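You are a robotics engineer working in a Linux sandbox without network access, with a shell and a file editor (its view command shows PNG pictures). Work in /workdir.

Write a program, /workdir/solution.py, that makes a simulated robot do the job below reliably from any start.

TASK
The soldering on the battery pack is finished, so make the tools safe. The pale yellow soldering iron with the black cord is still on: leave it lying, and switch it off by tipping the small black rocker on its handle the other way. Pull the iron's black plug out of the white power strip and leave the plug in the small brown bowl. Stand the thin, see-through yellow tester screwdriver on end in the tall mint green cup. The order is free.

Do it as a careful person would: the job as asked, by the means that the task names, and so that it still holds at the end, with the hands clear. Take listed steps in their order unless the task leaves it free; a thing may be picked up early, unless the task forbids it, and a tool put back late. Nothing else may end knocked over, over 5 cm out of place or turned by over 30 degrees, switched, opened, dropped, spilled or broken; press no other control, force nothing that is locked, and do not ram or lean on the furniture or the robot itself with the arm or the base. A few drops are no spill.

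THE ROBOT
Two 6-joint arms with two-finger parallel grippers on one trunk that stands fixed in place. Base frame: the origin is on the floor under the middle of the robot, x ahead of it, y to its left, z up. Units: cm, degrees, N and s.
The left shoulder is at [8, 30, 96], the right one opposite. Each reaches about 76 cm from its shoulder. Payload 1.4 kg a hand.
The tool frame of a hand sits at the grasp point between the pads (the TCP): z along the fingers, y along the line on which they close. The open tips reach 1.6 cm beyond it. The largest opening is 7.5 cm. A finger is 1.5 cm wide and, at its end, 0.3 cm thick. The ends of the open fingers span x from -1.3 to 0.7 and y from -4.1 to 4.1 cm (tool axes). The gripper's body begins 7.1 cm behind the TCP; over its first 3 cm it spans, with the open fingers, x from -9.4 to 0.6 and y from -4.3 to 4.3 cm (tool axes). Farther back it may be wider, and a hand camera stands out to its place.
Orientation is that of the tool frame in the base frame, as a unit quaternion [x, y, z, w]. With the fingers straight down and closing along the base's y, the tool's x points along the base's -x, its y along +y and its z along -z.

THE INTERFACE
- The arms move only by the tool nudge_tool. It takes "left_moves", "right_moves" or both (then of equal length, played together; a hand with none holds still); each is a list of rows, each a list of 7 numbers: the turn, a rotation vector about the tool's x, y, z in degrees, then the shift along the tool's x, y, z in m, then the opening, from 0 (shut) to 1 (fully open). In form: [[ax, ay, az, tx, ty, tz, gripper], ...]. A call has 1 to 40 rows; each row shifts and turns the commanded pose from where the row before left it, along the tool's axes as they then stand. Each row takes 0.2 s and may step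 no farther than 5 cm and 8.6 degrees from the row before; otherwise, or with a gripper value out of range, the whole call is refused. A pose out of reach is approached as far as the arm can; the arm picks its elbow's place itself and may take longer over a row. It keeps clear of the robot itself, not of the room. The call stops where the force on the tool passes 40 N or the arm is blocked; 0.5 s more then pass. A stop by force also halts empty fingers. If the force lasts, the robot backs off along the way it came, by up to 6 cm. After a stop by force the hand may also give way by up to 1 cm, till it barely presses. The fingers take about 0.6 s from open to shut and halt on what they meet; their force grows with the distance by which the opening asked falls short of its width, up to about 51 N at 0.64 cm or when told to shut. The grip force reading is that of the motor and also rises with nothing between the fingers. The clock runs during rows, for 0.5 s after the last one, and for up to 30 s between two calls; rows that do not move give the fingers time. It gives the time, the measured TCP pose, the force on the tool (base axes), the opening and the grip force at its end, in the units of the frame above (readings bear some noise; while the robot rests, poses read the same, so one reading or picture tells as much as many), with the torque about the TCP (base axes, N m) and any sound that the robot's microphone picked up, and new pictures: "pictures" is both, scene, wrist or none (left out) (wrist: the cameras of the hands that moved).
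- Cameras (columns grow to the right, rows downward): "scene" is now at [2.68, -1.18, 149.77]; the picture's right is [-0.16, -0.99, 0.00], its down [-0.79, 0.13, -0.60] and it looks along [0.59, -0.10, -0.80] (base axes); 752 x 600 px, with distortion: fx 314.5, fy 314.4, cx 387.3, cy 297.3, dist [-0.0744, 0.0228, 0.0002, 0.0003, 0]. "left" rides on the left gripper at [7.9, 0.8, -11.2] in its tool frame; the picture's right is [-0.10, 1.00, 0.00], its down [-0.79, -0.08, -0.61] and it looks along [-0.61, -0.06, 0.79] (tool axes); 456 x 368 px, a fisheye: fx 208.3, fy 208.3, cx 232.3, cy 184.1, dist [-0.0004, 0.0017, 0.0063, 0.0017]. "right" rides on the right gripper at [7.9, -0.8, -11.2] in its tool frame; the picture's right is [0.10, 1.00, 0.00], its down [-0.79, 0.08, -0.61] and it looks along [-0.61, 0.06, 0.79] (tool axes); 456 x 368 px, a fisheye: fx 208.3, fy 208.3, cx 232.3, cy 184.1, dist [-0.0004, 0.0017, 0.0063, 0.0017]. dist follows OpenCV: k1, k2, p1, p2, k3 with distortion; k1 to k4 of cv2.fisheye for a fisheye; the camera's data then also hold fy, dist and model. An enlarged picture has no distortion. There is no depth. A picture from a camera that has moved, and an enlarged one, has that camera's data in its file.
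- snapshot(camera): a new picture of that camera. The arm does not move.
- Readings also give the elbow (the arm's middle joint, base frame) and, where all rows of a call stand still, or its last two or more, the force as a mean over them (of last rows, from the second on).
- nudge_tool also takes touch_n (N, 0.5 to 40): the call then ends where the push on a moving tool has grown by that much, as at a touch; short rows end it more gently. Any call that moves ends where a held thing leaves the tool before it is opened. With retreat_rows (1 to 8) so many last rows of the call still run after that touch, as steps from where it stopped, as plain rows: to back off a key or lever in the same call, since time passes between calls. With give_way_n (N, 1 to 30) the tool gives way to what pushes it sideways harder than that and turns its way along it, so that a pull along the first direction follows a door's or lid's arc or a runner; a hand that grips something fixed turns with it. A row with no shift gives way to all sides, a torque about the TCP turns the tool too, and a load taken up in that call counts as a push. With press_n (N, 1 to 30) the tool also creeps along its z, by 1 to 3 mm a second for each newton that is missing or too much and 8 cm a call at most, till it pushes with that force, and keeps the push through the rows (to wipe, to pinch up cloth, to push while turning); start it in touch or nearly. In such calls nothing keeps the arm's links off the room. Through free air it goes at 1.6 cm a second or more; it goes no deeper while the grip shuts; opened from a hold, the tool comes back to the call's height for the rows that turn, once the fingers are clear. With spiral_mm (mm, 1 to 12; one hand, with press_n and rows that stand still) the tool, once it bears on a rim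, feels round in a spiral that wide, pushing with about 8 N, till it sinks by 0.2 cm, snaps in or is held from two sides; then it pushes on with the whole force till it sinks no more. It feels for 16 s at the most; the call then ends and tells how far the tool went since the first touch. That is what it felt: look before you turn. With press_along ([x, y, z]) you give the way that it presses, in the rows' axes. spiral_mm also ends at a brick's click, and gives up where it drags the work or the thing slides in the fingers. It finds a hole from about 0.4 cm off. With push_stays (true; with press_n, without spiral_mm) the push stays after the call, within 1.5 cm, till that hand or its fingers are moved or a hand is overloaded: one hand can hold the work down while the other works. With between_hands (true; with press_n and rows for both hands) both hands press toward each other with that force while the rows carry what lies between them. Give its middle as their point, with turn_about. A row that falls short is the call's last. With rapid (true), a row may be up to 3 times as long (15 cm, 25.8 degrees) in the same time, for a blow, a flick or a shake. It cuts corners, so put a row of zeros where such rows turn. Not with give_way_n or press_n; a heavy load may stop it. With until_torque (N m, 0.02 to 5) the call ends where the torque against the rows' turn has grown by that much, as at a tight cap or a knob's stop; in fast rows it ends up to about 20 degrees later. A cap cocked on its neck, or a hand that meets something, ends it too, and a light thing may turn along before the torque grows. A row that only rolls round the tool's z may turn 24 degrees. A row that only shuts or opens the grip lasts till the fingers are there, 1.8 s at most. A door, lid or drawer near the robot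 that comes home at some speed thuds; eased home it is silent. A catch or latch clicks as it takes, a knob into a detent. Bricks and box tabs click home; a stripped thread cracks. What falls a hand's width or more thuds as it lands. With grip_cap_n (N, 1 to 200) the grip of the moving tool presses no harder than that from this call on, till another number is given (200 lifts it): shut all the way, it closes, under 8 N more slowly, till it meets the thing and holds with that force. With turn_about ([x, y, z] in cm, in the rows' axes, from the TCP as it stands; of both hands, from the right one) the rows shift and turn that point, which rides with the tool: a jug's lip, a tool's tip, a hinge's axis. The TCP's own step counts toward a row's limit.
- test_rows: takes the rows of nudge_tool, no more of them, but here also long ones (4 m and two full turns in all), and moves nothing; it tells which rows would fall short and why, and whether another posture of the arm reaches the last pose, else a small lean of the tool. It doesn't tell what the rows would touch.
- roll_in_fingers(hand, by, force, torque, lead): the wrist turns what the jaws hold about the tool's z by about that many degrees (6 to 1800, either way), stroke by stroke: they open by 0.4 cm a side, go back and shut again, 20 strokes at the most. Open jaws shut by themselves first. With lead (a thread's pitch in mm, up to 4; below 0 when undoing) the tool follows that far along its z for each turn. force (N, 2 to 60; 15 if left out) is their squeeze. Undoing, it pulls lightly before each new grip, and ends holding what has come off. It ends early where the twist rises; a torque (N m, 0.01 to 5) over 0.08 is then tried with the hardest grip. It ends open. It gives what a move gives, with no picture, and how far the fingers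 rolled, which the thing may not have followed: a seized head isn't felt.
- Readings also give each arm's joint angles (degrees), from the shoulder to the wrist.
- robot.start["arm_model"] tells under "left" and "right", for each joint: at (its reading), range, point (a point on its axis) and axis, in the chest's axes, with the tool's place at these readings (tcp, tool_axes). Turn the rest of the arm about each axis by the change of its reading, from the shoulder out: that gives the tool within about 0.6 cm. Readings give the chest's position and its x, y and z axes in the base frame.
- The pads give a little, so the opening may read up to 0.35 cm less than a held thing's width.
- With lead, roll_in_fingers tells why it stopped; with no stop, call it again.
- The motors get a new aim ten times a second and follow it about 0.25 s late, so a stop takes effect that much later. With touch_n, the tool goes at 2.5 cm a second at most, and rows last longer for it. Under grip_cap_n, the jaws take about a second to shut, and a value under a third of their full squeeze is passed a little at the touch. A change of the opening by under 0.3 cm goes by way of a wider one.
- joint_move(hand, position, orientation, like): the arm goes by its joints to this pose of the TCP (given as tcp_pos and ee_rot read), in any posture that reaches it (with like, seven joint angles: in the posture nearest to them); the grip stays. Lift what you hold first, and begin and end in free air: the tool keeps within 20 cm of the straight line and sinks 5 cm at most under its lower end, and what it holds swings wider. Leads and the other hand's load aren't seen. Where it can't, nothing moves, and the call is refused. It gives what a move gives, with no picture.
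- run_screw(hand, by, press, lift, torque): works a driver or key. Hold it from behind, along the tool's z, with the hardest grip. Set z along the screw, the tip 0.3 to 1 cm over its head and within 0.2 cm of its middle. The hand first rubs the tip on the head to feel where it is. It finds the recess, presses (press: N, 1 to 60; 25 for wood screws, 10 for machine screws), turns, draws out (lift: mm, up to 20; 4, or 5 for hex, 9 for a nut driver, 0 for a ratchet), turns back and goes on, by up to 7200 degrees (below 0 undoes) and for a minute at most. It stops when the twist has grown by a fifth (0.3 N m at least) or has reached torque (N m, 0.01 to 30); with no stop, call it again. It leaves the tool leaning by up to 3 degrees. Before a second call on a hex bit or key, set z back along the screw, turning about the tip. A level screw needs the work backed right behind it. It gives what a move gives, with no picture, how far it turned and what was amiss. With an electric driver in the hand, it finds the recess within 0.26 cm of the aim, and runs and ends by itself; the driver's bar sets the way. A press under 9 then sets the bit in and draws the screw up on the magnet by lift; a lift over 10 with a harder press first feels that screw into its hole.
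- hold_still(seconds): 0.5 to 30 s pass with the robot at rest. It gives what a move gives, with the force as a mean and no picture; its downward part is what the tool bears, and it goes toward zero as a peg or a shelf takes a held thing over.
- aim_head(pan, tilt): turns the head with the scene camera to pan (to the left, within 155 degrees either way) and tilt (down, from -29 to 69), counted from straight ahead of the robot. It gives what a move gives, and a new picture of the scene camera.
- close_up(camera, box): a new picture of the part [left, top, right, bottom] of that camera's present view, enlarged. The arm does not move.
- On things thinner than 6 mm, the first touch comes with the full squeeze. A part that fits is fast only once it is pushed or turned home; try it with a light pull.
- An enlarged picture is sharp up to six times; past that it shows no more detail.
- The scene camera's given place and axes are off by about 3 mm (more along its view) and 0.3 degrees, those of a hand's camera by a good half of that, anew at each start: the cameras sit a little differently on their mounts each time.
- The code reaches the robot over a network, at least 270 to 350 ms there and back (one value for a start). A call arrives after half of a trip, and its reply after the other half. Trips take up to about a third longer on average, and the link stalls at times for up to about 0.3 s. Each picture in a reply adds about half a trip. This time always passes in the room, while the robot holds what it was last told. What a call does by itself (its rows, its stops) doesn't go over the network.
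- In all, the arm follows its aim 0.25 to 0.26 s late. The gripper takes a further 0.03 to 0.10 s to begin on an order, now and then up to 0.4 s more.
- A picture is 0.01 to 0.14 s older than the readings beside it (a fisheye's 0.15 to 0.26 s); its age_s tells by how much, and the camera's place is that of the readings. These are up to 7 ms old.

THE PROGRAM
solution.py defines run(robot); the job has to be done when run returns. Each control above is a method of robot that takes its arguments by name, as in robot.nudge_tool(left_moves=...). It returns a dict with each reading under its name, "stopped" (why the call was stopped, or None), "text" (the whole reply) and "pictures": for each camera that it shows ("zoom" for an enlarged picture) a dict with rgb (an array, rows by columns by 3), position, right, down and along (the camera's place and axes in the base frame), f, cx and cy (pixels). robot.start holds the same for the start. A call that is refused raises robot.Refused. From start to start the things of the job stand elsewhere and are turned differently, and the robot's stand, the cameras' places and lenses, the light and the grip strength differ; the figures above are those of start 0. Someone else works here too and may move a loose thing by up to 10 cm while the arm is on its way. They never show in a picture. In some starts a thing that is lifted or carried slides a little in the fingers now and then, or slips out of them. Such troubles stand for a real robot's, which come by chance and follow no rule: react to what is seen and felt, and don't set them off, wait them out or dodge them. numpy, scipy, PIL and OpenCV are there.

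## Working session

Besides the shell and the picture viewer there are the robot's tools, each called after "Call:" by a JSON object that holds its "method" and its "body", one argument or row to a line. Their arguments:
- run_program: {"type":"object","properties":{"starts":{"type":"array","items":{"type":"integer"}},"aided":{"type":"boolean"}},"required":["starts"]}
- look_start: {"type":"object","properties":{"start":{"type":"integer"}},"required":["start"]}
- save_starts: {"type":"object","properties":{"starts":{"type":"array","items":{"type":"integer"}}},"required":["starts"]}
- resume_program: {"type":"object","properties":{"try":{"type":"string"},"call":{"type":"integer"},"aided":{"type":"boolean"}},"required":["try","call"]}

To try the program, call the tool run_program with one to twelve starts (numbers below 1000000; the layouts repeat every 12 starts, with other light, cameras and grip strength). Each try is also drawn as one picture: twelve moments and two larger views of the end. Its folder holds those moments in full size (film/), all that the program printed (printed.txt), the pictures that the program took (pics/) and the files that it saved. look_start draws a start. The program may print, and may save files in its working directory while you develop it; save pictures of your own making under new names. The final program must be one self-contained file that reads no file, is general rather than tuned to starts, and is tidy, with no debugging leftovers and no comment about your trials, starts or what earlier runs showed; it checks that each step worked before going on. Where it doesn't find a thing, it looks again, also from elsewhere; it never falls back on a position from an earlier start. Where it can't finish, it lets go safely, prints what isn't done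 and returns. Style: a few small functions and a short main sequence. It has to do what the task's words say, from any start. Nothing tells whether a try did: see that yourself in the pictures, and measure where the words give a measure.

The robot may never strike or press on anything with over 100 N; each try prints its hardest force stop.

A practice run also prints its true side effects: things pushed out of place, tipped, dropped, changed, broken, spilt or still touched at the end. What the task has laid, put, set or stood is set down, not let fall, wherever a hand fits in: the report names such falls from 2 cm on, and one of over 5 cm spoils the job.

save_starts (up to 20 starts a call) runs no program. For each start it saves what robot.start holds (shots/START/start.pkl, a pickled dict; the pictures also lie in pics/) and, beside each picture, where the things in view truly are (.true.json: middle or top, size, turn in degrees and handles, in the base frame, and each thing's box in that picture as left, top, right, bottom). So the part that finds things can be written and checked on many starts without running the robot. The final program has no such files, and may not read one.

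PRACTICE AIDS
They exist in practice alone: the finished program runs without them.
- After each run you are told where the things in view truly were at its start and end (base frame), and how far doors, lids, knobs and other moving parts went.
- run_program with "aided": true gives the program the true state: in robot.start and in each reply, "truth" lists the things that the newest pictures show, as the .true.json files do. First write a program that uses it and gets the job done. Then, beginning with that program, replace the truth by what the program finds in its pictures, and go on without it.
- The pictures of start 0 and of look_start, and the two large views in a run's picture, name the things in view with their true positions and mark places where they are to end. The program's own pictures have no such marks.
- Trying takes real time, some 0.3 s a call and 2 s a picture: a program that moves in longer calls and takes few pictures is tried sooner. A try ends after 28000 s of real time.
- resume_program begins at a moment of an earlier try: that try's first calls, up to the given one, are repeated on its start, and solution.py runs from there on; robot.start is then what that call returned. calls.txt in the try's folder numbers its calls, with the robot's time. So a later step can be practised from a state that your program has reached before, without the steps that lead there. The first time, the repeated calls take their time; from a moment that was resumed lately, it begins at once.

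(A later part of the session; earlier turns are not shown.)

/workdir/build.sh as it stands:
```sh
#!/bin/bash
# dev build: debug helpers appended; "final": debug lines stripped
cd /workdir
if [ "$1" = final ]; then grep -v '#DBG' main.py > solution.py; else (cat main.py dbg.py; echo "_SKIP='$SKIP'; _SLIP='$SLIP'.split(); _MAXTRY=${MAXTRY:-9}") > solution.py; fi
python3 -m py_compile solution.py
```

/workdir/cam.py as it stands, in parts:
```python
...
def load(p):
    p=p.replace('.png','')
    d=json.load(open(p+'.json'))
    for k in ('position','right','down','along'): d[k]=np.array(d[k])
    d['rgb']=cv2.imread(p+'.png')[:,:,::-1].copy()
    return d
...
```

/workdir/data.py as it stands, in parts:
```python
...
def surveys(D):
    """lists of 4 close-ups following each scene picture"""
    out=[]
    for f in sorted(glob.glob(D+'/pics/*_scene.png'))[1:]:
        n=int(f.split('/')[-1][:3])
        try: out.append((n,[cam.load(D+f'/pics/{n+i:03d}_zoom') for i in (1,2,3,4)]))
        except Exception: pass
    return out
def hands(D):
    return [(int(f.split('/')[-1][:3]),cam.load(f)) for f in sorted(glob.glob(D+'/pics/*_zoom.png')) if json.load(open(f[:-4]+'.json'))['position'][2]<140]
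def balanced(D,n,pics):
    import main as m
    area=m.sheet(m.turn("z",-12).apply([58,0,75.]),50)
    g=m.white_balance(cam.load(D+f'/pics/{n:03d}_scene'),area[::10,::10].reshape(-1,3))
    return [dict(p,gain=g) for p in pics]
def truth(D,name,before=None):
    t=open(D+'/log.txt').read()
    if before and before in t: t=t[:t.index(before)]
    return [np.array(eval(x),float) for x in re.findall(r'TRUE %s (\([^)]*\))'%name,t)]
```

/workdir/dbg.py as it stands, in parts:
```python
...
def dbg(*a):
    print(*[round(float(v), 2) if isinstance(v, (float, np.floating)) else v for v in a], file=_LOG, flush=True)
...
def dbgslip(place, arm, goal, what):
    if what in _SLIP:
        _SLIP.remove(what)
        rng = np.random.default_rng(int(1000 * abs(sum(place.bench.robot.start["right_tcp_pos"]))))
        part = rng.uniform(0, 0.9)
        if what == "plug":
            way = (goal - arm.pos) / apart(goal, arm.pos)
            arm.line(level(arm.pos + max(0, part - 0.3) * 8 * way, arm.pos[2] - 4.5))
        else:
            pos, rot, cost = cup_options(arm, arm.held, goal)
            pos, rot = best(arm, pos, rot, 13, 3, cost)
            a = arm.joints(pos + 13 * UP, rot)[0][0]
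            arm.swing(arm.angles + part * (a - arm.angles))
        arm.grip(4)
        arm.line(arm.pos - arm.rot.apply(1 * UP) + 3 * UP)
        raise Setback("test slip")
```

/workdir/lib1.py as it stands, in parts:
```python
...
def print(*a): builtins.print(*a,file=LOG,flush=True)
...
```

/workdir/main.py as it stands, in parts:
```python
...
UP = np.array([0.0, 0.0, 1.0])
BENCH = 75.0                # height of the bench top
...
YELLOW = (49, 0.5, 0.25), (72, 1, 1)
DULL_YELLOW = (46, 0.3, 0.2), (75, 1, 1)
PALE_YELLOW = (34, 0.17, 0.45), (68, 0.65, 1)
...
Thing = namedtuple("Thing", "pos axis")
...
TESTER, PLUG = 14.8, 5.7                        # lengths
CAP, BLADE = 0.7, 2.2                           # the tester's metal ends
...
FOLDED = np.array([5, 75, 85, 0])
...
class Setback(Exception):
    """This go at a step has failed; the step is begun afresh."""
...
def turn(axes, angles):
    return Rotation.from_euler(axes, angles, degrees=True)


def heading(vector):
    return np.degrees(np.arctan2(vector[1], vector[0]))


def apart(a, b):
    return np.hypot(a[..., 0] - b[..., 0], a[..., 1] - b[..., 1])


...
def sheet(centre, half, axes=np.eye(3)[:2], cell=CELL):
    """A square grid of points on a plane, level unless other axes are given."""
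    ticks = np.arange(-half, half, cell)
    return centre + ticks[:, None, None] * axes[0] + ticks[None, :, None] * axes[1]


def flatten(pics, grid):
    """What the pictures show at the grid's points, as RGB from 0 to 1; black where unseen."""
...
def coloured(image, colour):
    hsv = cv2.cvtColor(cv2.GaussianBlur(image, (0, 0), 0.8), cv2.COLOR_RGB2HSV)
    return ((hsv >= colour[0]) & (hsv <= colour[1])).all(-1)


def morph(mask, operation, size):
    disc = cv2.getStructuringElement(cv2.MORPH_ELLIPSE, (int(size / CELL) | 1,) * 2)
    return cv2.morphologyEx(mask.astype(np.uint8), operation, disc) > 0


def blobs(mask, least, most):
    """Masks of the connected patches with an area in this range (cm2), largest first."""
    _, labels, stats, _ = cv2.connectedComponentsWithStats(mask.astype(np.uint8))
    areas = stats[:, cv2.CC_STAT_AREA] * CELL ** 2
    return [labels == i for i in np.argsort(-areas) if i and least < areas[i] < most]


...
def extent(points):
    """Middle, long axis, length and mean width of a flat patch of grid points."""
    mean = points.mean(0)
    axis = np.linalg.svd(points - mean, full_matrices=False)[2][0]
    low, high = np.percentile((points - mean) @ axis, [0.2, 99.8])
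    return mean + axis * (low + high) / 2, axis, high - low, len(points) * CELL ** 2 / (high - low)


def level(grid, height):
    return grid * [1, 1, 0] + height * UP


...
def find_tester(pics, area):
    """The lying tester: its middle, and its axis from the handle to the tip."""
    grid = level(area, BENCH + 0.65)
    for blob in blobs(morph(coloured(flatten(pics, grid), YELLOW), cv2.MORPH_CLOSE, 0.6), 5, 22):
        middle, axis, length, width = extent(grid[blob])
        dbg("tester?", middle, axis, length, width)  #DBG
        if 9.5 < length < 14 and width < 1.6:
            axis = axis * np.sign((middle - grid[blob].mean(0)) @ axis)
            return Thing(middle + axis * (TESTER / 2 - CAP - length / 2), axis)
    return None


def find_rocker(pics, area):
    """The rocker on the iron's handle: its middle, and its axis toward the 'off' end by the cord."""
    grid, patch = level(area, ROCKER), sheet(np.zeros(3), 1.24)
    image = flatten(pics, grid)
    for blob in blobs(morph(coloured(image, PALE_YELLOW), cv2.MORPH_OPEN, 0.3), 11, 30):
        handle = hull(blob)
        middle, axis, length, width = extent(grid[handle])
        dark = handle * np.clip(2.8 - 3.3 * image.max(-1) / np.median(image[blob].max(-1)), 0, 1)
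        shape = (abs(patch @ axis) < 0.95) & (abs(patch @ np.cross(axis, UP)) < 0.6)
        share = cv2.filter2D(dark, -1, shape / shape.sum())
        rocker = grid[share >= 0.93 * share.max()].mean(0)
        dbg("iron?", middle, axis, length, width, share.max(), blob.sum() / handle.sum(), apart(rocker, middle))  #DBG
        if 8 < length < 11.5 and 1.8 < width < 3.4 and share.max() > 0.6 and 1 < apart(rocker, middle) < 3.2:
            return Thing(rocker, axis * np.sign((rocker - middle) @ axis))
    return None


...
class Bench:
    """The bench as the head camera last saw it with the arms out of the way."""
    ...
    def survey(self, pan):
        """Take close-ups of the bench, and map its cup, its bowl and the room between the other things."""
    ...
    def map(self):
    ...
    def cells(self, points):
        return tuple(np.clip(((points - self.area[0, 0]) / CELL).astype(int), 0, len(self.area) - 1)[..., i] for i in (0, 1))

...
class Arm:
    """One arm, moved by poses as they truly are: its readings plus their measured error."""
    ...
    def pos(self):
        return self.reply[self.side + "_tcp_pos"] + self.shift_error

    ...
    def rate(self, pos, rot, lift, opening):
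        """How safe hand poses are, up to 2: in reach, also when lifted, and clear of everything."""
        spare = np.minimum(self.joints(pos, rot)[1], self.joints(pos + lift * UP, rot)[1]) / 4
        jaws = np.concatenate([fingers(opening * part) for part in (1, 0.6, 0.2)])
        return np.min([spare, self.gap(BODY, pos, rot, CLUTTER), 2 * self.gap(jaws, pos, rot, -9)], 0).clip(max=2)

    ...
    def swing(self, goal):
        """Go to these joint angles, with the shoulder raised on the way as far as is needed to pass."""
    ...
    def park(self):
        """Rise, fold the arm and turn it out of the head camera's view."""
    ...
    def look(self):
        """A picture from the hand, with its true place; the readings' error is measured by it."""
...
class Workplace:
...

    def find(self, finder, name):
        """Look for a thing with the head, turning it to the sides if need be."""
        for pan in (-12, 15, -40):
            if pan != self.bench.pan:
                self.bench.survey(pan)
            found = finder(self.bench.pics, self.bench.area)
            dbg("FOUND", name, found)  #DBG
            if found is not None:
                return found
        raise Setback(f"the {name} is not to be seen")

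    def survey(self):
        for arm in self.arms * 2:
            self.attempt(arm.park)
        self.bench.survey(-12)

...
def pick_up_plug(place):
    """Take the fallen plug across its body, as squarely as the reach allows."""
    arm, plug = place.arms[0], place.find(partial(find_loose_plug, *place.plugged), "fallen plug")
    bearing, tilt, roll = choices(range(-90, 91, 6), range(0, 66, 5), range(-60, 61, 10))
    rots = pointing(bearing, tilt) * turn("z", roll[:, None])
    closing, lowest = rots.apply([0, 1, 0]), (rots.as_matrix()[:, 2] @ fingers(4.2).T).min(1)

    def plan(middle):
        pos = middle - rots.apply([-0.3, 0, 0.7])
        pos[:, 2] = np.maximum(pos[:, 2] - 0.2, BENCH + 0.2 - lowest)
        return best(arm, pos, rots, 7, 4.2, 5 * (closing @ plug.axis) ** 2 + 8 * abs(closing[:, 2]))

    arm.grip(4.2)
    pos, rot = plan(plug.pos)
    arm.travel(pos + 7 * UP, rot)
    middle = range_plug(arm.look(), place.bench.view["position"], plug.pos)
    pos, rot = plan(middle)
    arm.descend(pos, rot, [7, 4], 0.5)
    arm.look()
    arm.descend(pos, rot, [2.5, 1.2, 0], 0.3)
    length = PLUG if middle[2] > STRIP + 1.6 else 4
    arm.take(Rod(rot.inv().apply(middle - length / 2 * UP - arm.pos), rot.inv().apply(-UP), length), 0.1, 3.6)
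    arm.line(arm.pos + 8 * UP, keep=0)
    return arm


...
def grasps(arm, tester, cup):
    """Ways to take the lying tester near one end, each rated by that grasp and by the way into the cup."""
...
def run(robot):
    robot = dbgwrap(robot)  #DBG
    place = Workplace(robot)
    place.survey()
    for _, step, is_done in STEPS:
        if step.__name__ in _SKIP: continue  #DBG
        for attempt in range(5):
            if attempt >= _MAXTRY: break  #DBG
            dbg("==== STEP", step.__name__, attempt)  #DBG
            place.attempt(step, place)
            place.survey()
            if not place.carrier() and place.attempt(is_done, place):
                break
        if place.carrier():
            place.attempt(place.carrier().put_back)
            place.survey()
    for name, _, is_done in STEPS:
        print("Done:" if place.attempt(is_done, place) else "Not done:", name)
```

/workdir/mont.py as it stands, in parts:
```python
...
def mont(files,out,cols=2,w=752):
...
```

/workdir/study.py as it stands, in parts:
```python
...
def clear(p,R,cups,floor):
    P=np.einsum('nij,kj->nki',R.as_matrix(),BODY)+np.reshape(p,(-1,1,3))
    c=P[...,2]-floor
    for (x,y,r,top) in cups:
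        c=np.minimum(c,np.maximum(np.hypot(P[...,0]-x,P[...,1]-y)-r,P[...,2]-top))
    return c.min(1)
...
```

```bash
cd /workdir && for f in $(grep -l "slipped out" runs/*/printed.txt); do d=$(dirname $f); echo "== $d"; grep -B4 "SETBACK.*slipped" $d/log.txt | grep -v "grain\|pic call\|^vessel" | sed 's/  */ /g' | cut -c1-210; done; grep -l "left the tool" runs/*/log.txt; ls -d runs/* | sed 's/_start.*//' | uniq -c
```

```text
== runs/011_start120
 mv 100.7 r 5 [ 69.54 -40.38 79.98] F [-4.6 0.2 1.4] w 2.19 
 TRUE plug (69.5, -40.5, 79.6, -93.0, 1) [76.7, 82.4]
 mv 106.1 r 20 [ 69.02 -40.25 86.65] F [-3.5 1.3 -2.9] w 0.11 heard: pop
SETBACK it slipped out of the fingers
== runs/011_start123
 mv 94.7 r 2 [ 69.44 -39.73 80.12] F [-0.6 0.1 2.1] w 4.98 
 mv 96.8 r 5 [ 69.44 -38.87 79.96] F [ 4.8 -0.9 2.9] w 1.98 
 mv 102.0 r 20 [ 69.02 -39.18 86.13] F [-2.9 0.9 -1.4] w 0.0 heard: pop
SETBACK it slipped out of the fingers
== runs/011_start125
best right [ 60.27 -12.93 88.04] 80.0 60.0 [ 1.26 62.36 47.34 51.27 -57.81 110.15] 1.96 0.0
swing [ 35.9 60.46 35.6 70.12 -25.25 -60.53] [ 1.26 56.17 31.46 73.34 -57.81 110.15] 8 -0.42
 mv 173.1 r 70 [48.59 2.3 88.66] F [-1.3 -1. -0.1] w 0.0 stopped in row 19 (right hand): the held thing left the tool; the commanded pose is now the measured one heard: thud, thud stopped in row 19 (right hand)
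SETBACK it slipped out of the fingers
== runs/015_start153
 mv 152.2 r 23 [ 74.63 -41.8 83.04] F [10.3 -1.1 -2.2] w 1.91 
best right [ 58.92 -32.04 78.15] -16.44 11.76 [-4.93 60.78 43.62 62.5 -1.27 48.3 ] 2.0 -0.97
swing [-7.87 69.97 29.25 26.37 6.46 8.9 ] [-7.32 66.17 14.84 85.95 -1.81 45.97] 8 -0.41
 mv 155.8 r 24 [ 68.68 -38.21 90.88] F [-6.7 1.3 -1.2] w 0.0 stopped in row 14 (right hand): the held thing left the tool; the commanded pose is now the measured one heard: pop stopped in row 14 (right hand): t
SETBACK unplug it slipped out of the fingers
== runs/017_start157
 mv 35.6 r 3 [ 64.95 -41.42 80.08] F [-4.9 0.7 2.7] w 5.0 
 mv 37.7 r 5 [ 65.12 -41.42 80.14] F [-0.4 1. 3. ] w 2.19 
 mv 42.5 r 22 [ 64.75 -41.48 86.43] F [ 1.5 -0.3 -0.6] w 0.0 stopped in row 18 (right hand): the held thing left the tool; the commanded pose is now the measured one heard: pop stopped in row 18 (right hand): t
SETBACK unplug it slipped out of the fingers
== runs/019_start181
 mv 43.7 r 5 [42.06 4.78 76.58] F [-2.1 -2. 1.7] w 1.45 
 TRUE tester (40.2, 9.3, 75.7, -70.0, 7) [74.9, 76.5]
 mv 47.0 r 10 [41.85 4.52 82.61] F [ 0.5 -0.8 -2. ] w 0.0 
SETBACK stow_tester it slipped out of the fingers
runs/011_start123/log.txt
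runs/011_start125/log.txt
runs/015_start153/log.txt
runs/017_start157/log.txt
      1 runs/002
      1 runs/003
      3 runs/004
      1 runs/005
      1 runs/006
      1 runs/009
      2 runs/010
     12 runs/011
      1 runs/012
      4 runs/013
     12 runs/014
     12 runs/015
      1 runs/016
     12 runs/017
     12 runs/018
      8 runs/019
```

```bash
cd /workdir && cat data.py; cat mont.py; sed -n 1,40p t3.py
```

```text
import glob,json,re,numpy as np,cam
def surveys(D):
    """lists of 4 close-ups following each scene picture"""
    out=[]
    for f in sorted(glob.glob(D+'/pics/*_scene.png'))[1:]:
        n=int(f.split('/')[-1][:3])
        try: out.append((n,[cam.load(D+f'/pics/{n+i:03d}_zoom') for i in (1,2,3,4)]))
        except Exception: pass
    return out
def hands(D):
    return [(int(f.split('/')[-1][:3]),cam.load(f)) for f in sorted(glob.glob(D+'/pics/*_zoom.png')) if json.load(open(f[:-4]+'.json'))['position'][2]<140]
def balanced(D,n,pics):
    import main as m
    area=m.sheet(m.turn("z",-12).apply([58,0,75.]),50)
    g=m.white_balance(cam.load(D+f'/pics/{n:03d}_scene'),area[::10,::10].reshape(-1,3))
    return [dict(p,gain=g) for p in pics]
def truth(D,name,before=None):
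    t=open(D+'/log.txt').read()
    if before and before in t: t=t[:t.index(before)]
    return [np.array(eval(x),float) for x in re.findall(r'TRUE %s (\([^)]*\))'%name,t)]
import sys,cv2,numpy as np
def mont(files,out,cols=2,w=752):
    ims=[]
    for f in files:
        im=cv2.imread(f) if isinstance(f,str) else f
        h=int(w*0.8)
        s=min(w/im.shape[1],h/im.shape[0])
        im=cv2.resize(im,None,fx=s,fy=s,interpolation=cv2.INTER_AREA if s<1 else cv2.INTER_CUBIC)
        c=np.zeros((h,w,3),np.uint8); c[:min(h,im.shape[0]),:min(w,im.shape[1])]=im[:h,:w]
        if isinstance(f,str): cv2.putText(c,'/'.join([f.split('/')[1] if '/' in f else '',f.split('/')[-1]]),(4,14),0,0.45,(0,255,255),1)
        ims.append(c)
    while len(ims)%cols: ims.append(np.zeros_like(ims[0]))
    cv2.imwrite(out,np.vstack([np.hstack(ims[i:i+cols]) for i in range(0,len(ims),cols)]))
if __name__=='__main__':
    mont(sys.argv[4:],sys.argv[1],int(sys.argv[2]),int(sys.argv[3]))
import data, main as m, numpy as np, cv2, glob, re, json, pickle
m.dbg=lambda *a:None; m.dbgimg=lambda *a:None
def arr(s): return np.array(s.replace(',',' ').split(),float)
cases=[]
for D in sorted(glob.glob('runs/017_*')):
    H=data.hands(D); f0=H[0][1]['f']; H=[h for h in H if abs(h[1]['f']-f0)<5]; S=data.surveys(D)
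    A=data.balanced(D,*S[0]); i=0; step=0; first=False
    for l in open(D+'/log.txt'):
        if 'TRUE plug' in l: t=np.array(eval(re.search(r'\(.*?\)',l)[0]),float)
        if 'STEP' in l: step=int(l.split()[-1]); first=True; t0=t; f=None
        if l.startswith('FALLEN Thing') : f=[arr(x) for x in re.findall(r'\[(.*?)\]',l)]
        if l.startswith('FOUND plug'): f=[arr(x) for x in re.findall(r'\[(.*?)\]',l)]
        if l.startswith('look'):
            e,tcp=[arr(x) for x in re.findall(r'\[(.*?)\]',l)]
            n,pic=H[i]; i+=1
            if step and first and f is not None:
                first=False
                pic=m.moved(pic,tcp,e)
                B=data.balanced(D,*[s for s in S if s[0]<n][-1])
                b=m.Bench(None); b.pics=B; b.area=m.sheet(m.turn("z",-12).apply([58,0,75.]),50); b.map()
                pic['gain']=m.white_balance(pic,b.area[::10,::10][b.bare[::10,::10]])
                cases.append((D,n,t0,f,pic,B[0]['position'],b.vessels[m.BOWL]))
pickle.dump(cases,open('cases.pkl','wb')); print(len(cases))
```

```bash
cd /workdir && cat > t6.py <<'E'
# cases: flattened crops about the lying tester, with truth
import data, main as m, numpy as np, cv2, glob, re, json, pickle, cam
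m.dbg=lambda *a:None; m.dbgimg=lambda *a:None
def arr(s): return np.array(s.replace(',',' ').split(),float)
cases=[]
for D in sorted(glob.glob('runs/019_*')+glob.glob('runs/015_*')+glob.glob('runs/018_*')):
    S=data.surveys(D); L=open(D+'/log.txt').read()
    T=data.truth(D,'tester')
    pr=open(D+'/printed.txt').read()
    picks=[(S[0],T[0] if T else None)]
    if '019' in D and len(S)>1:
        # survey after the test slip
        k=L[:L.index('test slip')].count('==== STEP')
        after=L[L.index('test slip'):]; after=after[:after.index('==== STEP')]
        tt=re.findall(r'TRUE tester (\([^)]*\))',after)
        if tt: picks.append((S[k],np.array(eval(tt[-1]),float)))
    for (n,pics),t in picks:
        if t is None: continue
        B=data.balanced(D,n,pics)
        grid=m.sheet(np.r_[t[:2],75.65],12)
        cases.append((D[5:]+'/%d'%n,t,m.flatten(B,grid)))
pickle.dump(cases,open('tcases.pkl','wb')); print(len(cases))
E
python3 t6.py; python3 - <<'E'
import pickle,numpy as np,cv2,sys
sys.path.insert(0,'/workdir')
import main as m, mont
C=[c for c in pickle.load(open('/workdir/tcases.pkl','rb')) if c[0].startswith('019')]
ims=[]
for n,t,im in C:
    a=(np.clip(im[::-1,::-1,::-1]*1.3,0,1)*255).astype(np.uint8).copy(); cv2.putText(a,n+' %d'%t[4],(2,12),0,0.4,(0,255,255)); ims.append(a)
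mont.mont(ims,'/workdir/pics/a.png',4,470)
E
```

```text
40
```

View /workdir/pics/a.png

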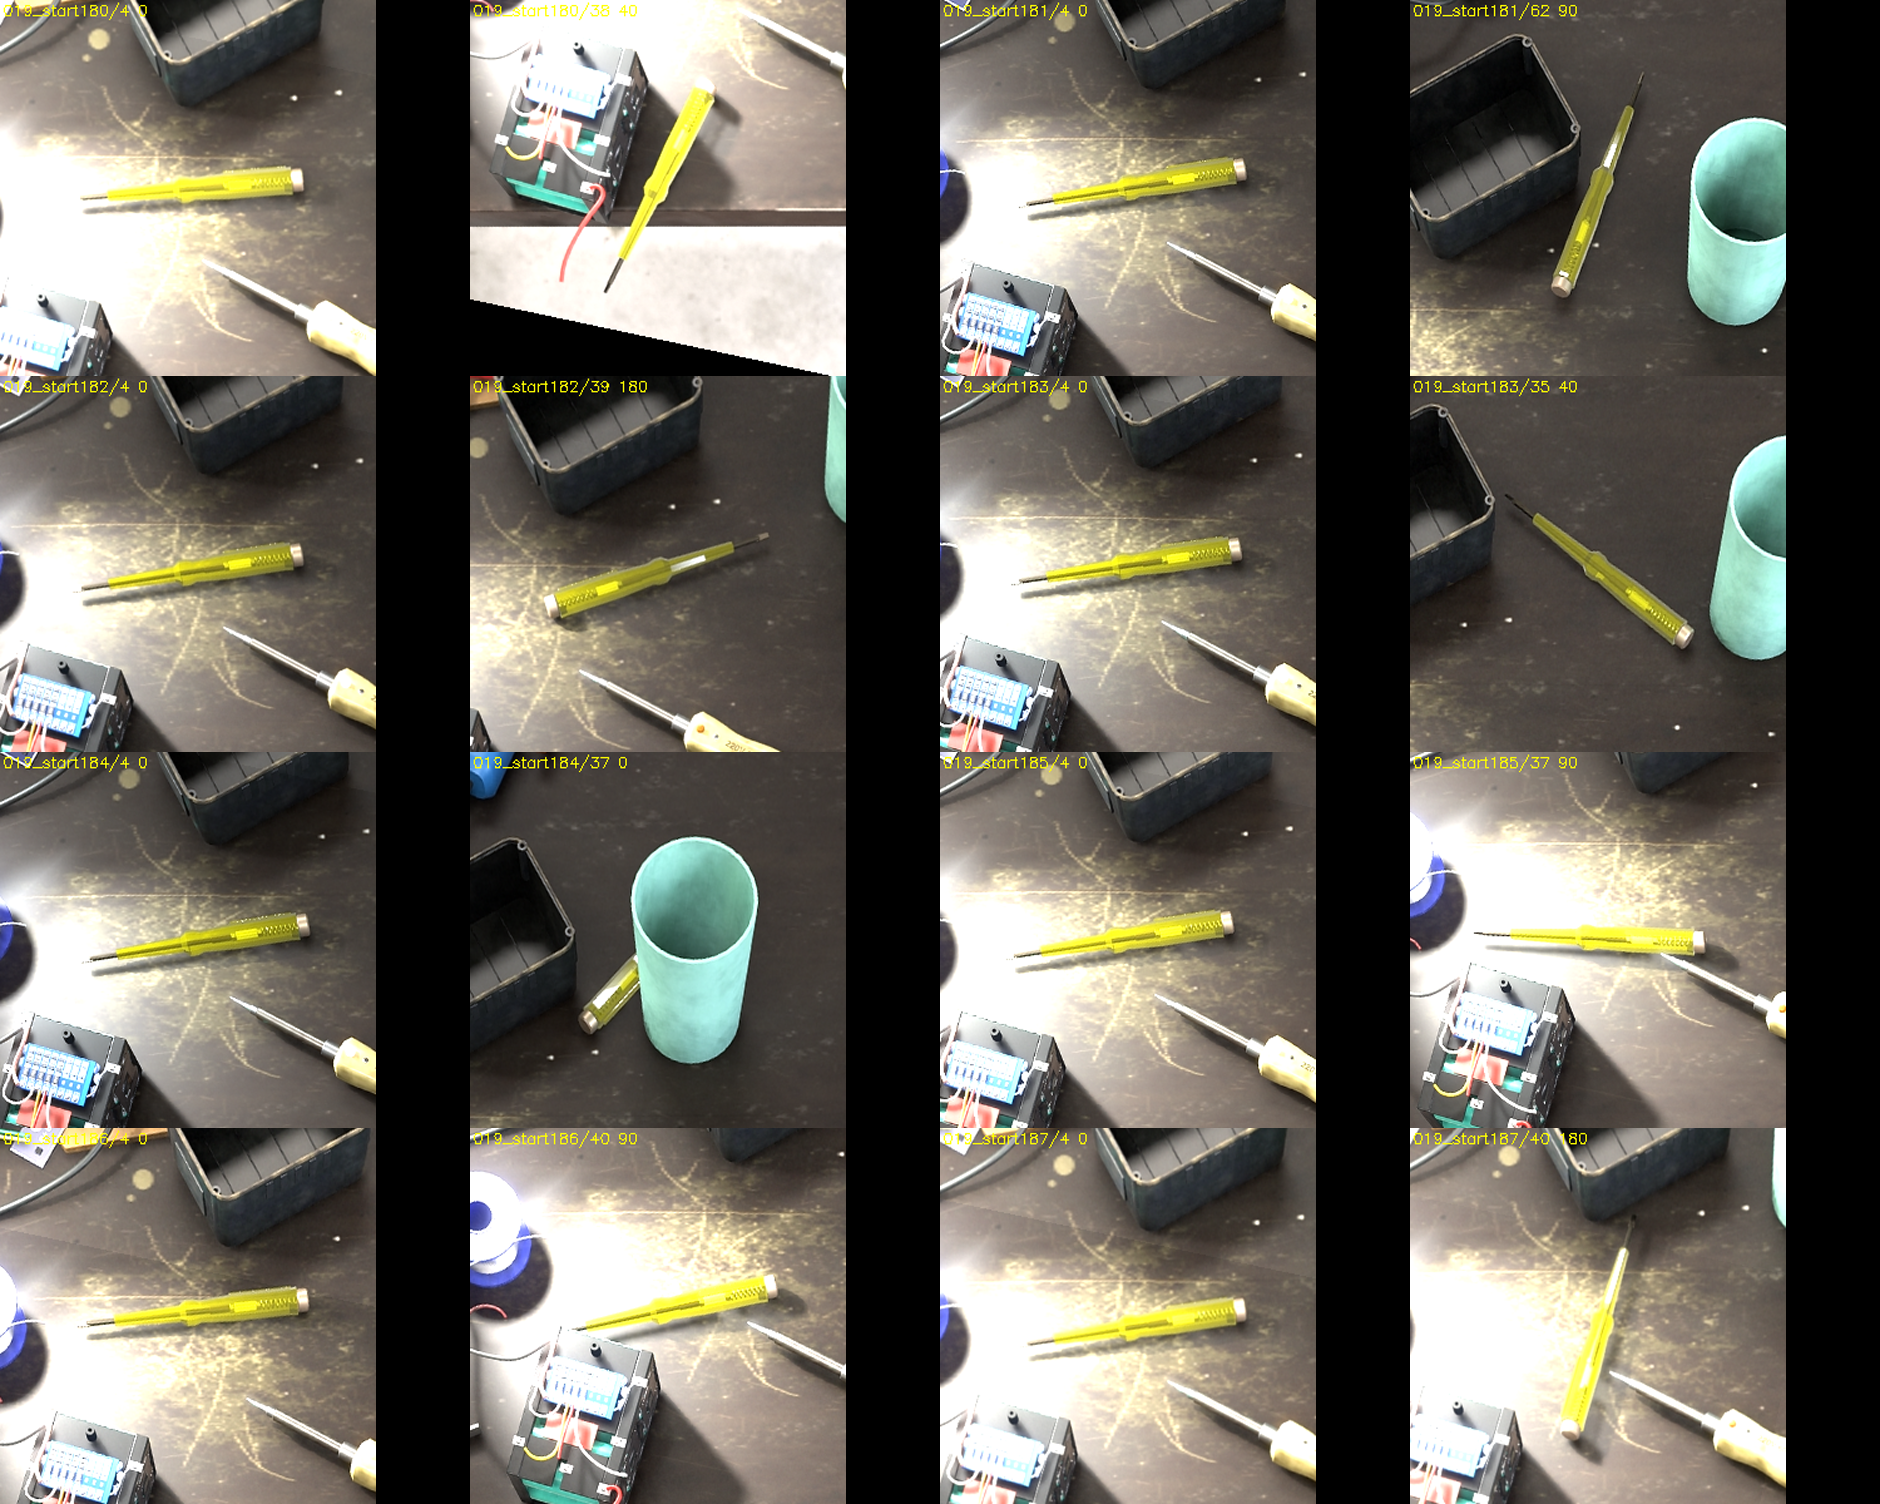

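```bash
cd /workdir && awk '/==== STEP stow_tester 4/{p=1} p' runs/019_start183/log.txt | grep -v "grain\|pic call\|^vessel" | sed 's/  */ /g' | cut -c1-170 | head -30; python3 -c "
import mont
mont.mont(['runs/019_start183/room_%d.jpg'%i for i in (2,3,7)],'pics/a.png',3,620)"
```

```text
==== STEP stow_tester 4
FOUND cup [ 54.27 -17.64 75. ]
best right [ 54.08 -18.71 87.5 ] 80.0 85.0 [ -7.55 59.66 70.35 35.72 -81.18 105.27] -0.07 0.17
SETBACK stow_tester there is no safe way for the hand
swing [-69.81 4.63 75.54 84.99 0.55 -0.26] [ 27.3 5. 75. 85. 0. -45.8] 0 -0.4
 mv 161.2 r 50 [ 37.05 -22.44 102.07] F [ 1.7 -0.1 0.8] w 1.24 
 mv 164.1 r 50 [ 35.76 -17.82 102.24] F [-2.9 -2.4 -3.7] w 1.24 
swing [ 26.62 4.92 75.24 85.23 -0.36 -45.71] [ 27.3 62.61 25.7 82.32 7.45 -45.8 ] 0 -0.4
 mv 168.6 r 18 [ 53.44 -10.66 85.09] F [-5.9 -2.8 -1.2] w 1.24 
 mv 170.9 r 7 [ 54.08 -10.42 80.24] F [0. 0.8 1.3] w 1.24 
 mv 172.8 r 5 [ 53.79 -10.52 77.45] F [-0.5 -0.2 2.1] w 1.24 
 mv 174.9 r 5 [ 53.71 -10.57 77.3 ] F [-3.4 -2.4 0.4] w 2.74 
 mv 178.4 r 13 [ 53.7 -10.68 87.72] F [8. 3.8 0.5] w 2.74 
swing [ 27.2 64.6 15.32 90.87 7.25 -45.56] [ 27.2 5. 75. 85. 0. -45.56] 0 -0.4
 mv 181.7 r 12 [ 35.73 -17.72 101.68] F [ 0. -0.5 -2.5] w 2.74 
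swing [ 27.03 5.65 75.66 85.05 0.1 -45.61] [-70 5 75 85 0 0] 0 -0.4
 mv 189.6 r 35 [ 16.18 -58.52 101.98] F [-0.2 2.4 0.2] w 2.74 
 TRUE tester (55.4, -6.3, 75.7, -109.0, 0) [75.0, 76.3]
iron? [35.5 -4.49 77.45] [ 0.47 0.88 -0. ] 10.05 2.67 0.89 0.66 1.92
FOUND iron Thing(pos=array([35. , -6.34, 77.45]), axis=array([-0.47, -0.88, 0. ]))
marks [[0.88, 0.0, 35.05, -6.62, 77.7], [0.53, 1.0, 34.01, -5.81, 77.65]]
FOUND bowl [ 68.88 -30.08 75. ]
in bowl []
FOUND cup [ 54.25 -17.63 75. ]
in cup 0.0
```

View /workdir/pics/a.png

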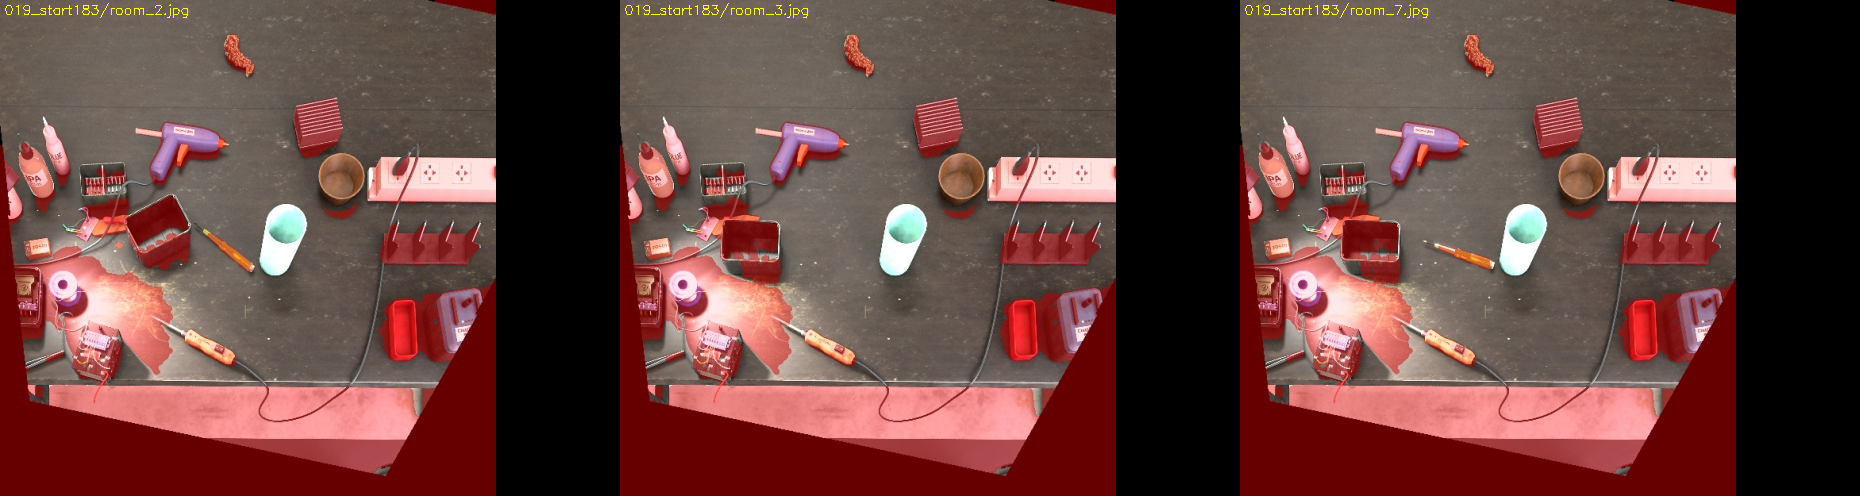

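```bash
cd /workdir && python3 - <<'E'
s=open('main.py').read()
old=s[s.index("    grid = level(area, BENCH + 0.65)\n"):s.index("            axis = axis * np.sign((middle - grid[blob].mean(0)) @ axis)")]
new='''    grid = level(area, BENCH + 0.65)
    yellow = morph(coloured(flatten(pics, grid), YELLOW), cv2.MORPH_CLOSE, 0.6)
    for handle in blobs(yellow, 3.5, 22):
        middle, axis, _, width = extent(grid[handle])
        blob = yellow & (abs((grid - middle) @ np.cross(axis, UP)) < 0.9) & (apart(grid, middle) < 9)
        middle, axis, length, _ = extent(grid[blob])
        dbg("tester?", middle, axis, length, width)  #DBG
        if 8 < length < 14 and width < 1.6:
'''
s=s.replace(old,new)
open('main.py','w').write(s)
E
cat > t7.py <<'E'
import data, main as m, numpy as np, glob, re
log=[]
m.dbg=lambda *a:log.append(a); m.dbgimg=lambda *a:None
area=m.sheet(m.turn("z",-12).apply([58,0,75.]),50)
for D in sorted(glob.glob('runs/019_*')+glob.glob('runs/015_*')+glob.glob('runs/018_*')):
    S=data.surveys(D); L=open(D+'/log.txt').read(); T=data.truth(D,'tester')
    picks=[(S[0],T[0])] if T else []
    if '019' in D:
        k=L[:L.index('test slip')].count('==== STEP')
        after=L[L.index('test slip'):]; after=after[:after.index('==== STEP')]
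        tt=re.findall(r'TRUE tester (\([^)]*\))',after)
        if tt: picks.append((S[k],np.array(eval(tt[-1]),float)))
        picks.append((S[-1],T[-1]))
    for (n,pics),t in picks:
        log.clear(); f=m.find_tester(data.balanced(D,n,pics),area)
        print(D[5:],n,t[2], None if f is None else (np.round(f.pos[:2]-t[:2],1), round((m.heading(-f.axis)-t[3]+180)%360-180,1)), [(round(l[3],1),round(l[4],1)) for l in log])
E
python3 t7.py | sed 's/np.float64//g; s/array//'
```

```text
015_start144 4 75.7 (([ 0.1, -0.3]), (-0.5)) [((11.5), (1.2))]
015_start145 4 75.7 (([0.1, 0.6]), (0.6)) [((11.7), (1.3))]
015_start146 4 75.7 (([0.5, 0.2]), (-0.4)) [((11.6), (1.2))]
015_start147 4 75.7 (([-0. ,  0.2]), (-0.5)) [((11.6), (1.3))]
015_start148 4 75.7 (([-0.4,  0.1]), (-0.3)) [((11.6), (1.2))]
015_start149 4 75.7 (([0.2, 0.9]), (-0.5)) [((11.8), (1.3))]
015_start150 4 75.7 (([0.5, 0.3]), (0.0)) [((11.8), (1.3))]
015_start151 4 75.7 (([ 0.4, -0.8]), (0.1)) [((11.7), (1.3))]
015_start152 4 75.7 (([ 0.5, -0.1]), (-0.0)) [((11.6), (1.2))]
015_start153 4 75.7 (([ 0.1, -0.1]), (-0.1)) [((11.6), (1.3))]
015_start154 4 75.7 (([-0.4,  0.1]), (-0.3)) [((11.7), (1.2))]
015_start155 4 75.7 (([-0.2,  0.1]), (-0.5)) [((11.5), (1.2))]
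018_start168 4 75.7 (([0.3, 0.1]), (-0.6)) [((11.7), (1.3))]
018_start169 4 75.7 (([-0.6, -0.4]), (-0.2)) [((11.6), (1.2))]
018_start170 4 75.7 (([0.3, 0.2]), (-0.4)) [((11.7), (1.3))]
018_start171 4 75.7 (([-0.3, -0.1]), (-0.4)) [((11.5), (1.2))]
018_start172 4 75.7 (([0.3, 0.3]), (-0.0)) [((11.7), (1.2))]
018_start173 4 75.7 (([-0. , -0.1]), (-0.4)) [((11.7), (1.2))]
018_start174 4 75.7 (([-0.7, -0.9]), (0.2)) [((11.5), (1.3))]
018_start175 4 75.7 (([ 0.1, -0.8]), (-0.5)) [((11.7), (1.3))]
018_start176 4 75.7 (([-0.4,  0. ]), (0.2)) [((11.7), (1.3))]
018_start177 4 75.7 (([-0.1, -0. ]), (-0.4)) [((11.7), (1.3))]
018_start178 4 75.7 (([-0.3, -0. ]), (0.0)) [((11.6), (1.2))]
018_start179 6 75.7 (([ 0.4, -0.4]), (-0.7)) [((11.5), (1.2))]
019_start180 4 75.7 (([-0.2,  0.1]), (-0.5)) [((11.6), (1.2))]
019_start180 38 75.6 (([0.1, 0. ]), (0.6)) [((11.8), (1.2))]
019_start180 82 81.8 (([ 5.8, -0.1]), (-33.0)) [((10.1), (1.2))]
019_start181 4 75.7 (([ 0. , -0.2]), (0.3)) [((11.6), (1.2))]
019_start181 62 75.8 (([ 0.5, -0.3]), (0.3)) [((11.6), (1.1))]
019_start181 141 75.8 (([ 0.5, -0.3]), (0.3)) [((11.6), (1.1))]
019_start182 4 75.7 (([-0.6,  0. ]), (-0.5)) [((11.7), (1.3))]
019_start182 39 75.7 (([-0.5, -0.1]), (0.7)) [((11.7), (1.1))]
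019_start182 85 81.8 (([ 6.6, -1. ]), (-12.5)) [((11.6), (1.4))]
019_start183 4 75.7 (([-0.2,  0.1]), (-0.8)) [((11.7), (1.3))]
019_start183 35 75.6 (([-0.2,  0.1]), (-0.5)) [((11.6), (1.0))]
019_start183 95 75.7 (([-0.4,  0.2]), (-0.4)) [((11.4), (1.0))]
019_start184 4 75.7 (([-0.2, -0.4]), (-0.2)) [((11.6), (1.3))]
019_start184 37 75.7 None []
019_start184 97 75.7 None []
019_start185 4 75.7 (([-0. ,  0.6]), (-0.3)) [((11.6), (1.3))]
019_start185 37 75.8 (([0.1, 0.6]), (-0.5)) [((11.5), (1.2))]
019_start185 94 81.8 (([7.3, 0.3]), (-26.2)) [((11.1), (1.3))]
019_start186 4 75.7 (([ 0.2, -0.3]), (-0.0)) [((11.7), (1.3))]
019_start186 40 75.8 (([ 0.3, -0.3]), (0.1)) [((11.6), (1.3))]
019_start186 84 81.9 None [((6.2), (0.9))]
019_start187 4 75.7 (([-0.8, -0.2]), (-0.3)) [((11.5), (1.3))]
019_start187 40 75.7 (([-0.4, -0.3]), (-0.3)) [((8.3), (1.2))]
019_start187 100 75.7 (([-0.4, -0.3]), (-0.3)) [((8.2), (1.3))]
```

```bash
cd /workdir && cat > t8.py <<'E'
import pickle,numpy as np,cv2, main as m
C=pickle.load(open('tcases.pkl','rb'))
for n,t,im in C:
    grid=m.sheet(np.r_[t[:2],75.65],12); ax=m.turn('z',t[3]).apply([1,0,0])
    u=(grid-np.r_[t[:2],75.65])@ax; v=(grid-np.r_[t[:2],75.65])@np.cross(ax,m.UP)
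    y=m.morph(m.coloured(im,m.YELLOW),cv2.MORPH_CLOSE,0.6); b=m.blobs(y,3.5,22)
    if not b: print(n,None); continue
    mid,axis,_,w=m.extent(grid[b[0]]); out=[]
    for sat in (0.5,0.4,0.3,0.22):
        col=(49,sat,0.25),(72,1,1)
        bl=m.coloured(im,col)&(abs((grid-mid)@np.cross(axis,m.UP))<0.8)&(m.apart(grid,mid)<9)
        mm,a,l,_=m.extent(grid[bl]); out.append((round(l,1),round(abs((mm-grid[bl].mean(0))@a),2)))
    if '019' in n or max(o[0] for o in out)>12.2: print(n,out)
E
python3 t8.py | sed 's/np.float64//g'
```

```text
019_start180/4 [((11.6), (0.73)), ((11.7), (0.74)), ((11.8), (0.61)), ((11.9), (0.58))]
019_start180/38 [((11.7), (0.77)), ((11.8), (0.78)), ((11.9), (0.72)), ((12.0), (0.68))]
019_start181/4 [((11.6), (0.73)), ((11.7), (0.76)), ((11.7), (0.68)), ((11.8), (0.59))]
019_start181/62 [((11.6), (1.45)), ((11.7), (1.29)), ((11.8), (0.99)), ((12.0), (0.74))]
019_start182/4 [((11.7), (0.77)), ((11.8), (0.74)), ((11.8), (0.63)), ((11.8), (0.56))]
019_start182/39 [((11.7), (1.48)), ((11.8), (1.21)), ((11.8), (0.97)), ((11.8), (0.88))]
019_start183/4 [((11.7), (0.79)), ((11.8), (0.73)), ((11.8), (0.63)), ((11.9), (0.54))]
019_start183/35 [((11.6), (0.89)), ((11.8), (0.79)), ((11.8), (0.71)), ((11.8), (0.7))]
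019_start184/4 [((11.5), (0.77)), ((11.6), (0.75)), ((11.7), (0.66)), ((11.7), (0.57))]
019_start184/37 None
019_start185/4 [((11.6), (0.78)), ((11.7), (0.74)), ((11.7), (0.64)), ((11.8), (0.57))]
019_start185/37 [((11.5), (0.86)), ((11.6), (0.84)), ((11.6), (0.76)), ((11.7), (0.66))]
019_start186/4 [((11.7), (0.74)), ((11.7), (0.66)), ((11.8), (0.57)), ((12.1), (0.7))]
019_start186/40 [((11.6), (0.89)), ((11.7), (0.79)), ((11.7), (0.69)), ((11.8), (0.6))]
019_start187/4 [((11.5), (0.84)), ((11.6), (0.74)), ((11.7), (0.61)), ((11.7), (0.55))]
019_start187/40 [((8.2), (0.35)), ((9.3), (0.62)), ((11.4), (1.23)), ((11.7), (1.16))]
```

```bash
cd /workdir && python3 - <<'E'
s=open('main.py').read()
old=s[s.index("    grid = level(area, BENCH + 0.65)\n"):s.index("def find_rocker")]
new='''    grid = level(area, BENCH + 0.65)
    image = flatten(pics, grid)
    for handle in blobs(morph(coloured(image, YELLOW), cv2.MORPH_CLOSE, 0.6), 3.5, 22):
        middle, axis, _, width = extent(grid[handle])
        in_line = (abs((grid - middle) @ np.cross(axis, UP)) < 0.8) & (apart(grid, middle) < 9)
        points = grid[in_line & morph(coloured(image, DULL_YELLOW), cv2.MORPH_OPEN, 0.2)]
        middle, axis, length, _ = extent(points)
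        dbg("tester?", middle, axis, length, width)  #DBG
        if 8 < length < 14 and width < 1.6:
            axis = axis * np.sign((middle - points.mean(0)) @ axis)
            return Thing(middle + axis * (TESTER / 2 - CAP - length / 2), axis)
    return None


'''
s=s.replace(old,new)
s=s.replace("DULL_YELLOW = (46, 0.3, 0.2), (75, 1, 1)","DULL_YELLOW = (48, 0.3, 0.2), (75, 1, 1)")
open('main.py','w').write(s)
E
python3 t7.py | sed 's/np.float64//g; s/array//' | awk 'NR%2==0 || /019_start18[147]/'
cat > t9.py <<'E'
import data, main as m, numpy as np, glob, types, time, sys
m.dbg=lambda *a:None; m.dbgimg=lambda *a:None
rng=np.random.default_rng(0); res=[]
for D in sorted(glob.glob('runs/018_*')):
    S=data.surveys(D); b=m.Bench(None); b.pics=data.balanced(D,*S[0]); b.area=m.sheet(m.turn("z",-12).apply([58,0,75.]),50); b.map()
    rob=types.SimpleNamespace(start={s+k:v for s in('left','right') for k,v in(('_tcp_pos',np.array([30,0,100.])),('_ee_rot',[0,1,0,0]))})
    arms=[m.Arm(rob,s,b) for s in('right','left')]; cup=b.vessels[m.CUP]; t0=m.find_tester(b.pics,b.area)
    n=0
    while n<5:
        p=t0.pos+rng.uniform(0,1)*(m.level(cup,75.65)-t0.pos)+np.r_[rng.normal(0,4,2),0]; ax=m.turn('z',rng.uniform(0,360)).apply([1,0,0])
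        pts=p+np.linspace(-7.4,7.4,15)[:,None]*ax
        if m.apart(pts,cup).min()<4 or (b.room[b.cells(pts)]<0.3).mean()>0.4: continue
        n+=1
        W=[w for a in arms for w in m.grasps(a,m.Thing(p,ax),cup)]
        tot=max([w[0] for w in W],default=-9); g=max([w[1].rate(w[2][None],m.Rotation.concatenate([w[3]]),7,3.2)[0] for w in W],default=-9)
        res.append((tot,g)); print(D[9:],np.round(p[:2]),round(m.heading(ax)),'cupgap %.1f'%(m.apart(pts,cup).min()-3.3),'total %.2f grasp %.2f'%(tot,g),flush=True) if tot<0.5 else 0
r=np.array(res); print(len(r),(r[:,0]<0.1).mean(),((r[:,0]<0.1)&(r[:,1]>0.5)).mean())
E
timeout 500 python3 t9.py 2>&1 | grep -v Warn
```

```text
015_start145 4 75.7 (([0.1, 0.5]), (0.5)) [((11.8), (1.3))]
015_start147 4 75.7 (([-0. ,  0.1]), (-0.6)) [((11.8), (1.3))]
015_start149 4 75.7 (([0.2, 0.8]), (-0.6)) [((11.9), (1.3))]
015_start151 4 75.7 (([ 0.5, -0.8]), (0.0)) [((11.8), (1.3))]
015_start153 4 75.7 (([ 0.1, -0.2]), (-0.2)) [((11.7), (1.3))]
015_start155 4 75.7 (([-0.2,  0. ]), (-0.8)) [((11.7), (1.2))]
018_start169 4 75.7 (([-0.6, -0.4]), (-0.3)) [((11.8), (1.2))]
018_start171 4 75.7 (([-0.3, -0.1]), (-0.5)) [((11.7), (1.2))]
018_start173 4 75.7 (([-0. , -0.2]), (-0.5)) [((11.8), (1.2))]
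018_start175 4 75.7 (([ 0.1, -0.8]), (-0.5)) [((11.8), (1.3))]
018_start177 4 75.7 (([-0. , -0.1]), (-0.5)) [((11.9), (1.3))]
018_start179 6 75.7 (([ 0.4, -0.5]), (-0.9)) [((11.8), (1.2))]
019_start180 38 75.6 (([ 0.2, -0. ]), (0.9)) [((11.9), (1.2))]
019_start181 4 75.7 (([ 0. , -0.2]), (0.2)) [((11.7), (1.2))]
019_start181 62 75.8 (([ 0.4, -0.3]), (-0.3)) [((11.8), (1.1))]
019_start181 141 75.8 (([ 0.4, -0.3]), (-0.3)) [((11.8), (1.1))]
019_start182 39 75.7 (([-0.6,  0. ]), (0.5)) [((11.8), (1.1))]
019_start183 4 75.7 (([-0.1,  0. ]), (-0.9)) [((11.8), (1.3))]
019_start183 95 75.7 (([-0.4,  0.2]), (0.0)) [((11.7), (1.0))]
019_start184 4 75.7 (([-0.2, -0.5]), (-0.3)) [((11.7), (1.3))]
019_start184 37 75.7 None []
019_start184 97 75.7 None []
019_start185 4 75.7 (([-0. ,  0.6]), (-0.4)) [((11.7), (1.3))]
019_start185 94 81.8 (([7.5, 0.3]), (-26.2)) [((11.4), (1.3))]
019_start186 40 75.8 (([ 0.3, -0.4]), (0.0)) [((11.7), (1.3))]
019_start187 4 75.7 (([-0.8, -0.2]), (-0.4)) [((11.7), (1.3))]
019_start187 40 75.7 (([-0.5, -0.3]), (-0.5)) [((10.8), (1.2))]
019_start187 100 75.7 (([-0.5, -0.3]), (-0.5)) [((11.1), (1.3))]
start171 [53. -2.] 99 cupgap 5.3 total 0.45 grasp 2.00
start175 [58. -8.] 44 cupgap 1.1 total -9.00 grasp -9.00
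start175 [61. -7.] -1 cupgap 1.7 total 0.17 grasp 1.00
start177 [59. -2.] -140 cupgap 4.7 total 0.49 grasp 2.00
start179 [63.  3.] 138 cupgap 1.2 total -0.10 grasp 1.83
60 0.03333333333333333 0.016666666666666666
```

```bash
cd /workdir && python3 - <<'E'
s=open('main.py').read()
old=s[s.index("    def find(self, finder, name):"):s.index("    def survey(self):\n        for arm in self.arms * 2")]
new='''    def views(self, arms):
        """Pictures of the bench: from the head, then with the head turned aside, then from these hands."""
        for pan in (-12, 15, -40, -12):
            if pan != self.bench.pan:
                self.bench.survey(pan)
            yield self.bench.pics
        for arm in arms:
            arm.swing(np.r_[heading(self.bench.area.mean((0, 1)) - arm.base), FOLDED, 0])
            pic = arm.look()
            arm.park()
            yield [pic]

    def find(self, finder, name, by_hand=True):
        for pics in self.views([arm for arm in self.arms if by_hand and not arm.held]):
            found = finder(pics, self.bench.area)
            dbg("FOUND", name, found)  #DBG
            if found is not None:
                return found
        raise Setback(f"the {name} is not to be seen")

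'''
s=s.replace(old,new)
s=s.replace('''place.find(partial(find_loose_plug, *place.plugged), "fallen plug")''','''place.find(partial(find_loose_plug, *place.plugged), "fallen plug", by_hand=False)''')
open('main.py','w').write(s)
E
SKIP="switch_off unplug" ./build.sh; grep -n "aim_head" runs/019_start184/calls.txt | head -4; sed -n 30,40p runs/019_start184/calls.txt | cut -c1-100
```

```text
3:3 10.7 s aim_head
28:28 76.3 s aim_head
33:33 83.5 s aim_head
38:38 90.2 s aim_head
30 77.4 s close_up
31 77.9 s close_up
32 78.3 s close_up
33 83.5 s aim_head
34 84.1 s close_up
35 84.6 s close_up
36 85.1 s close_up
37 85.5 s close_up
38 90.2 s aim_head
39 90.8 s close_up
40 91.3 s close_up
```

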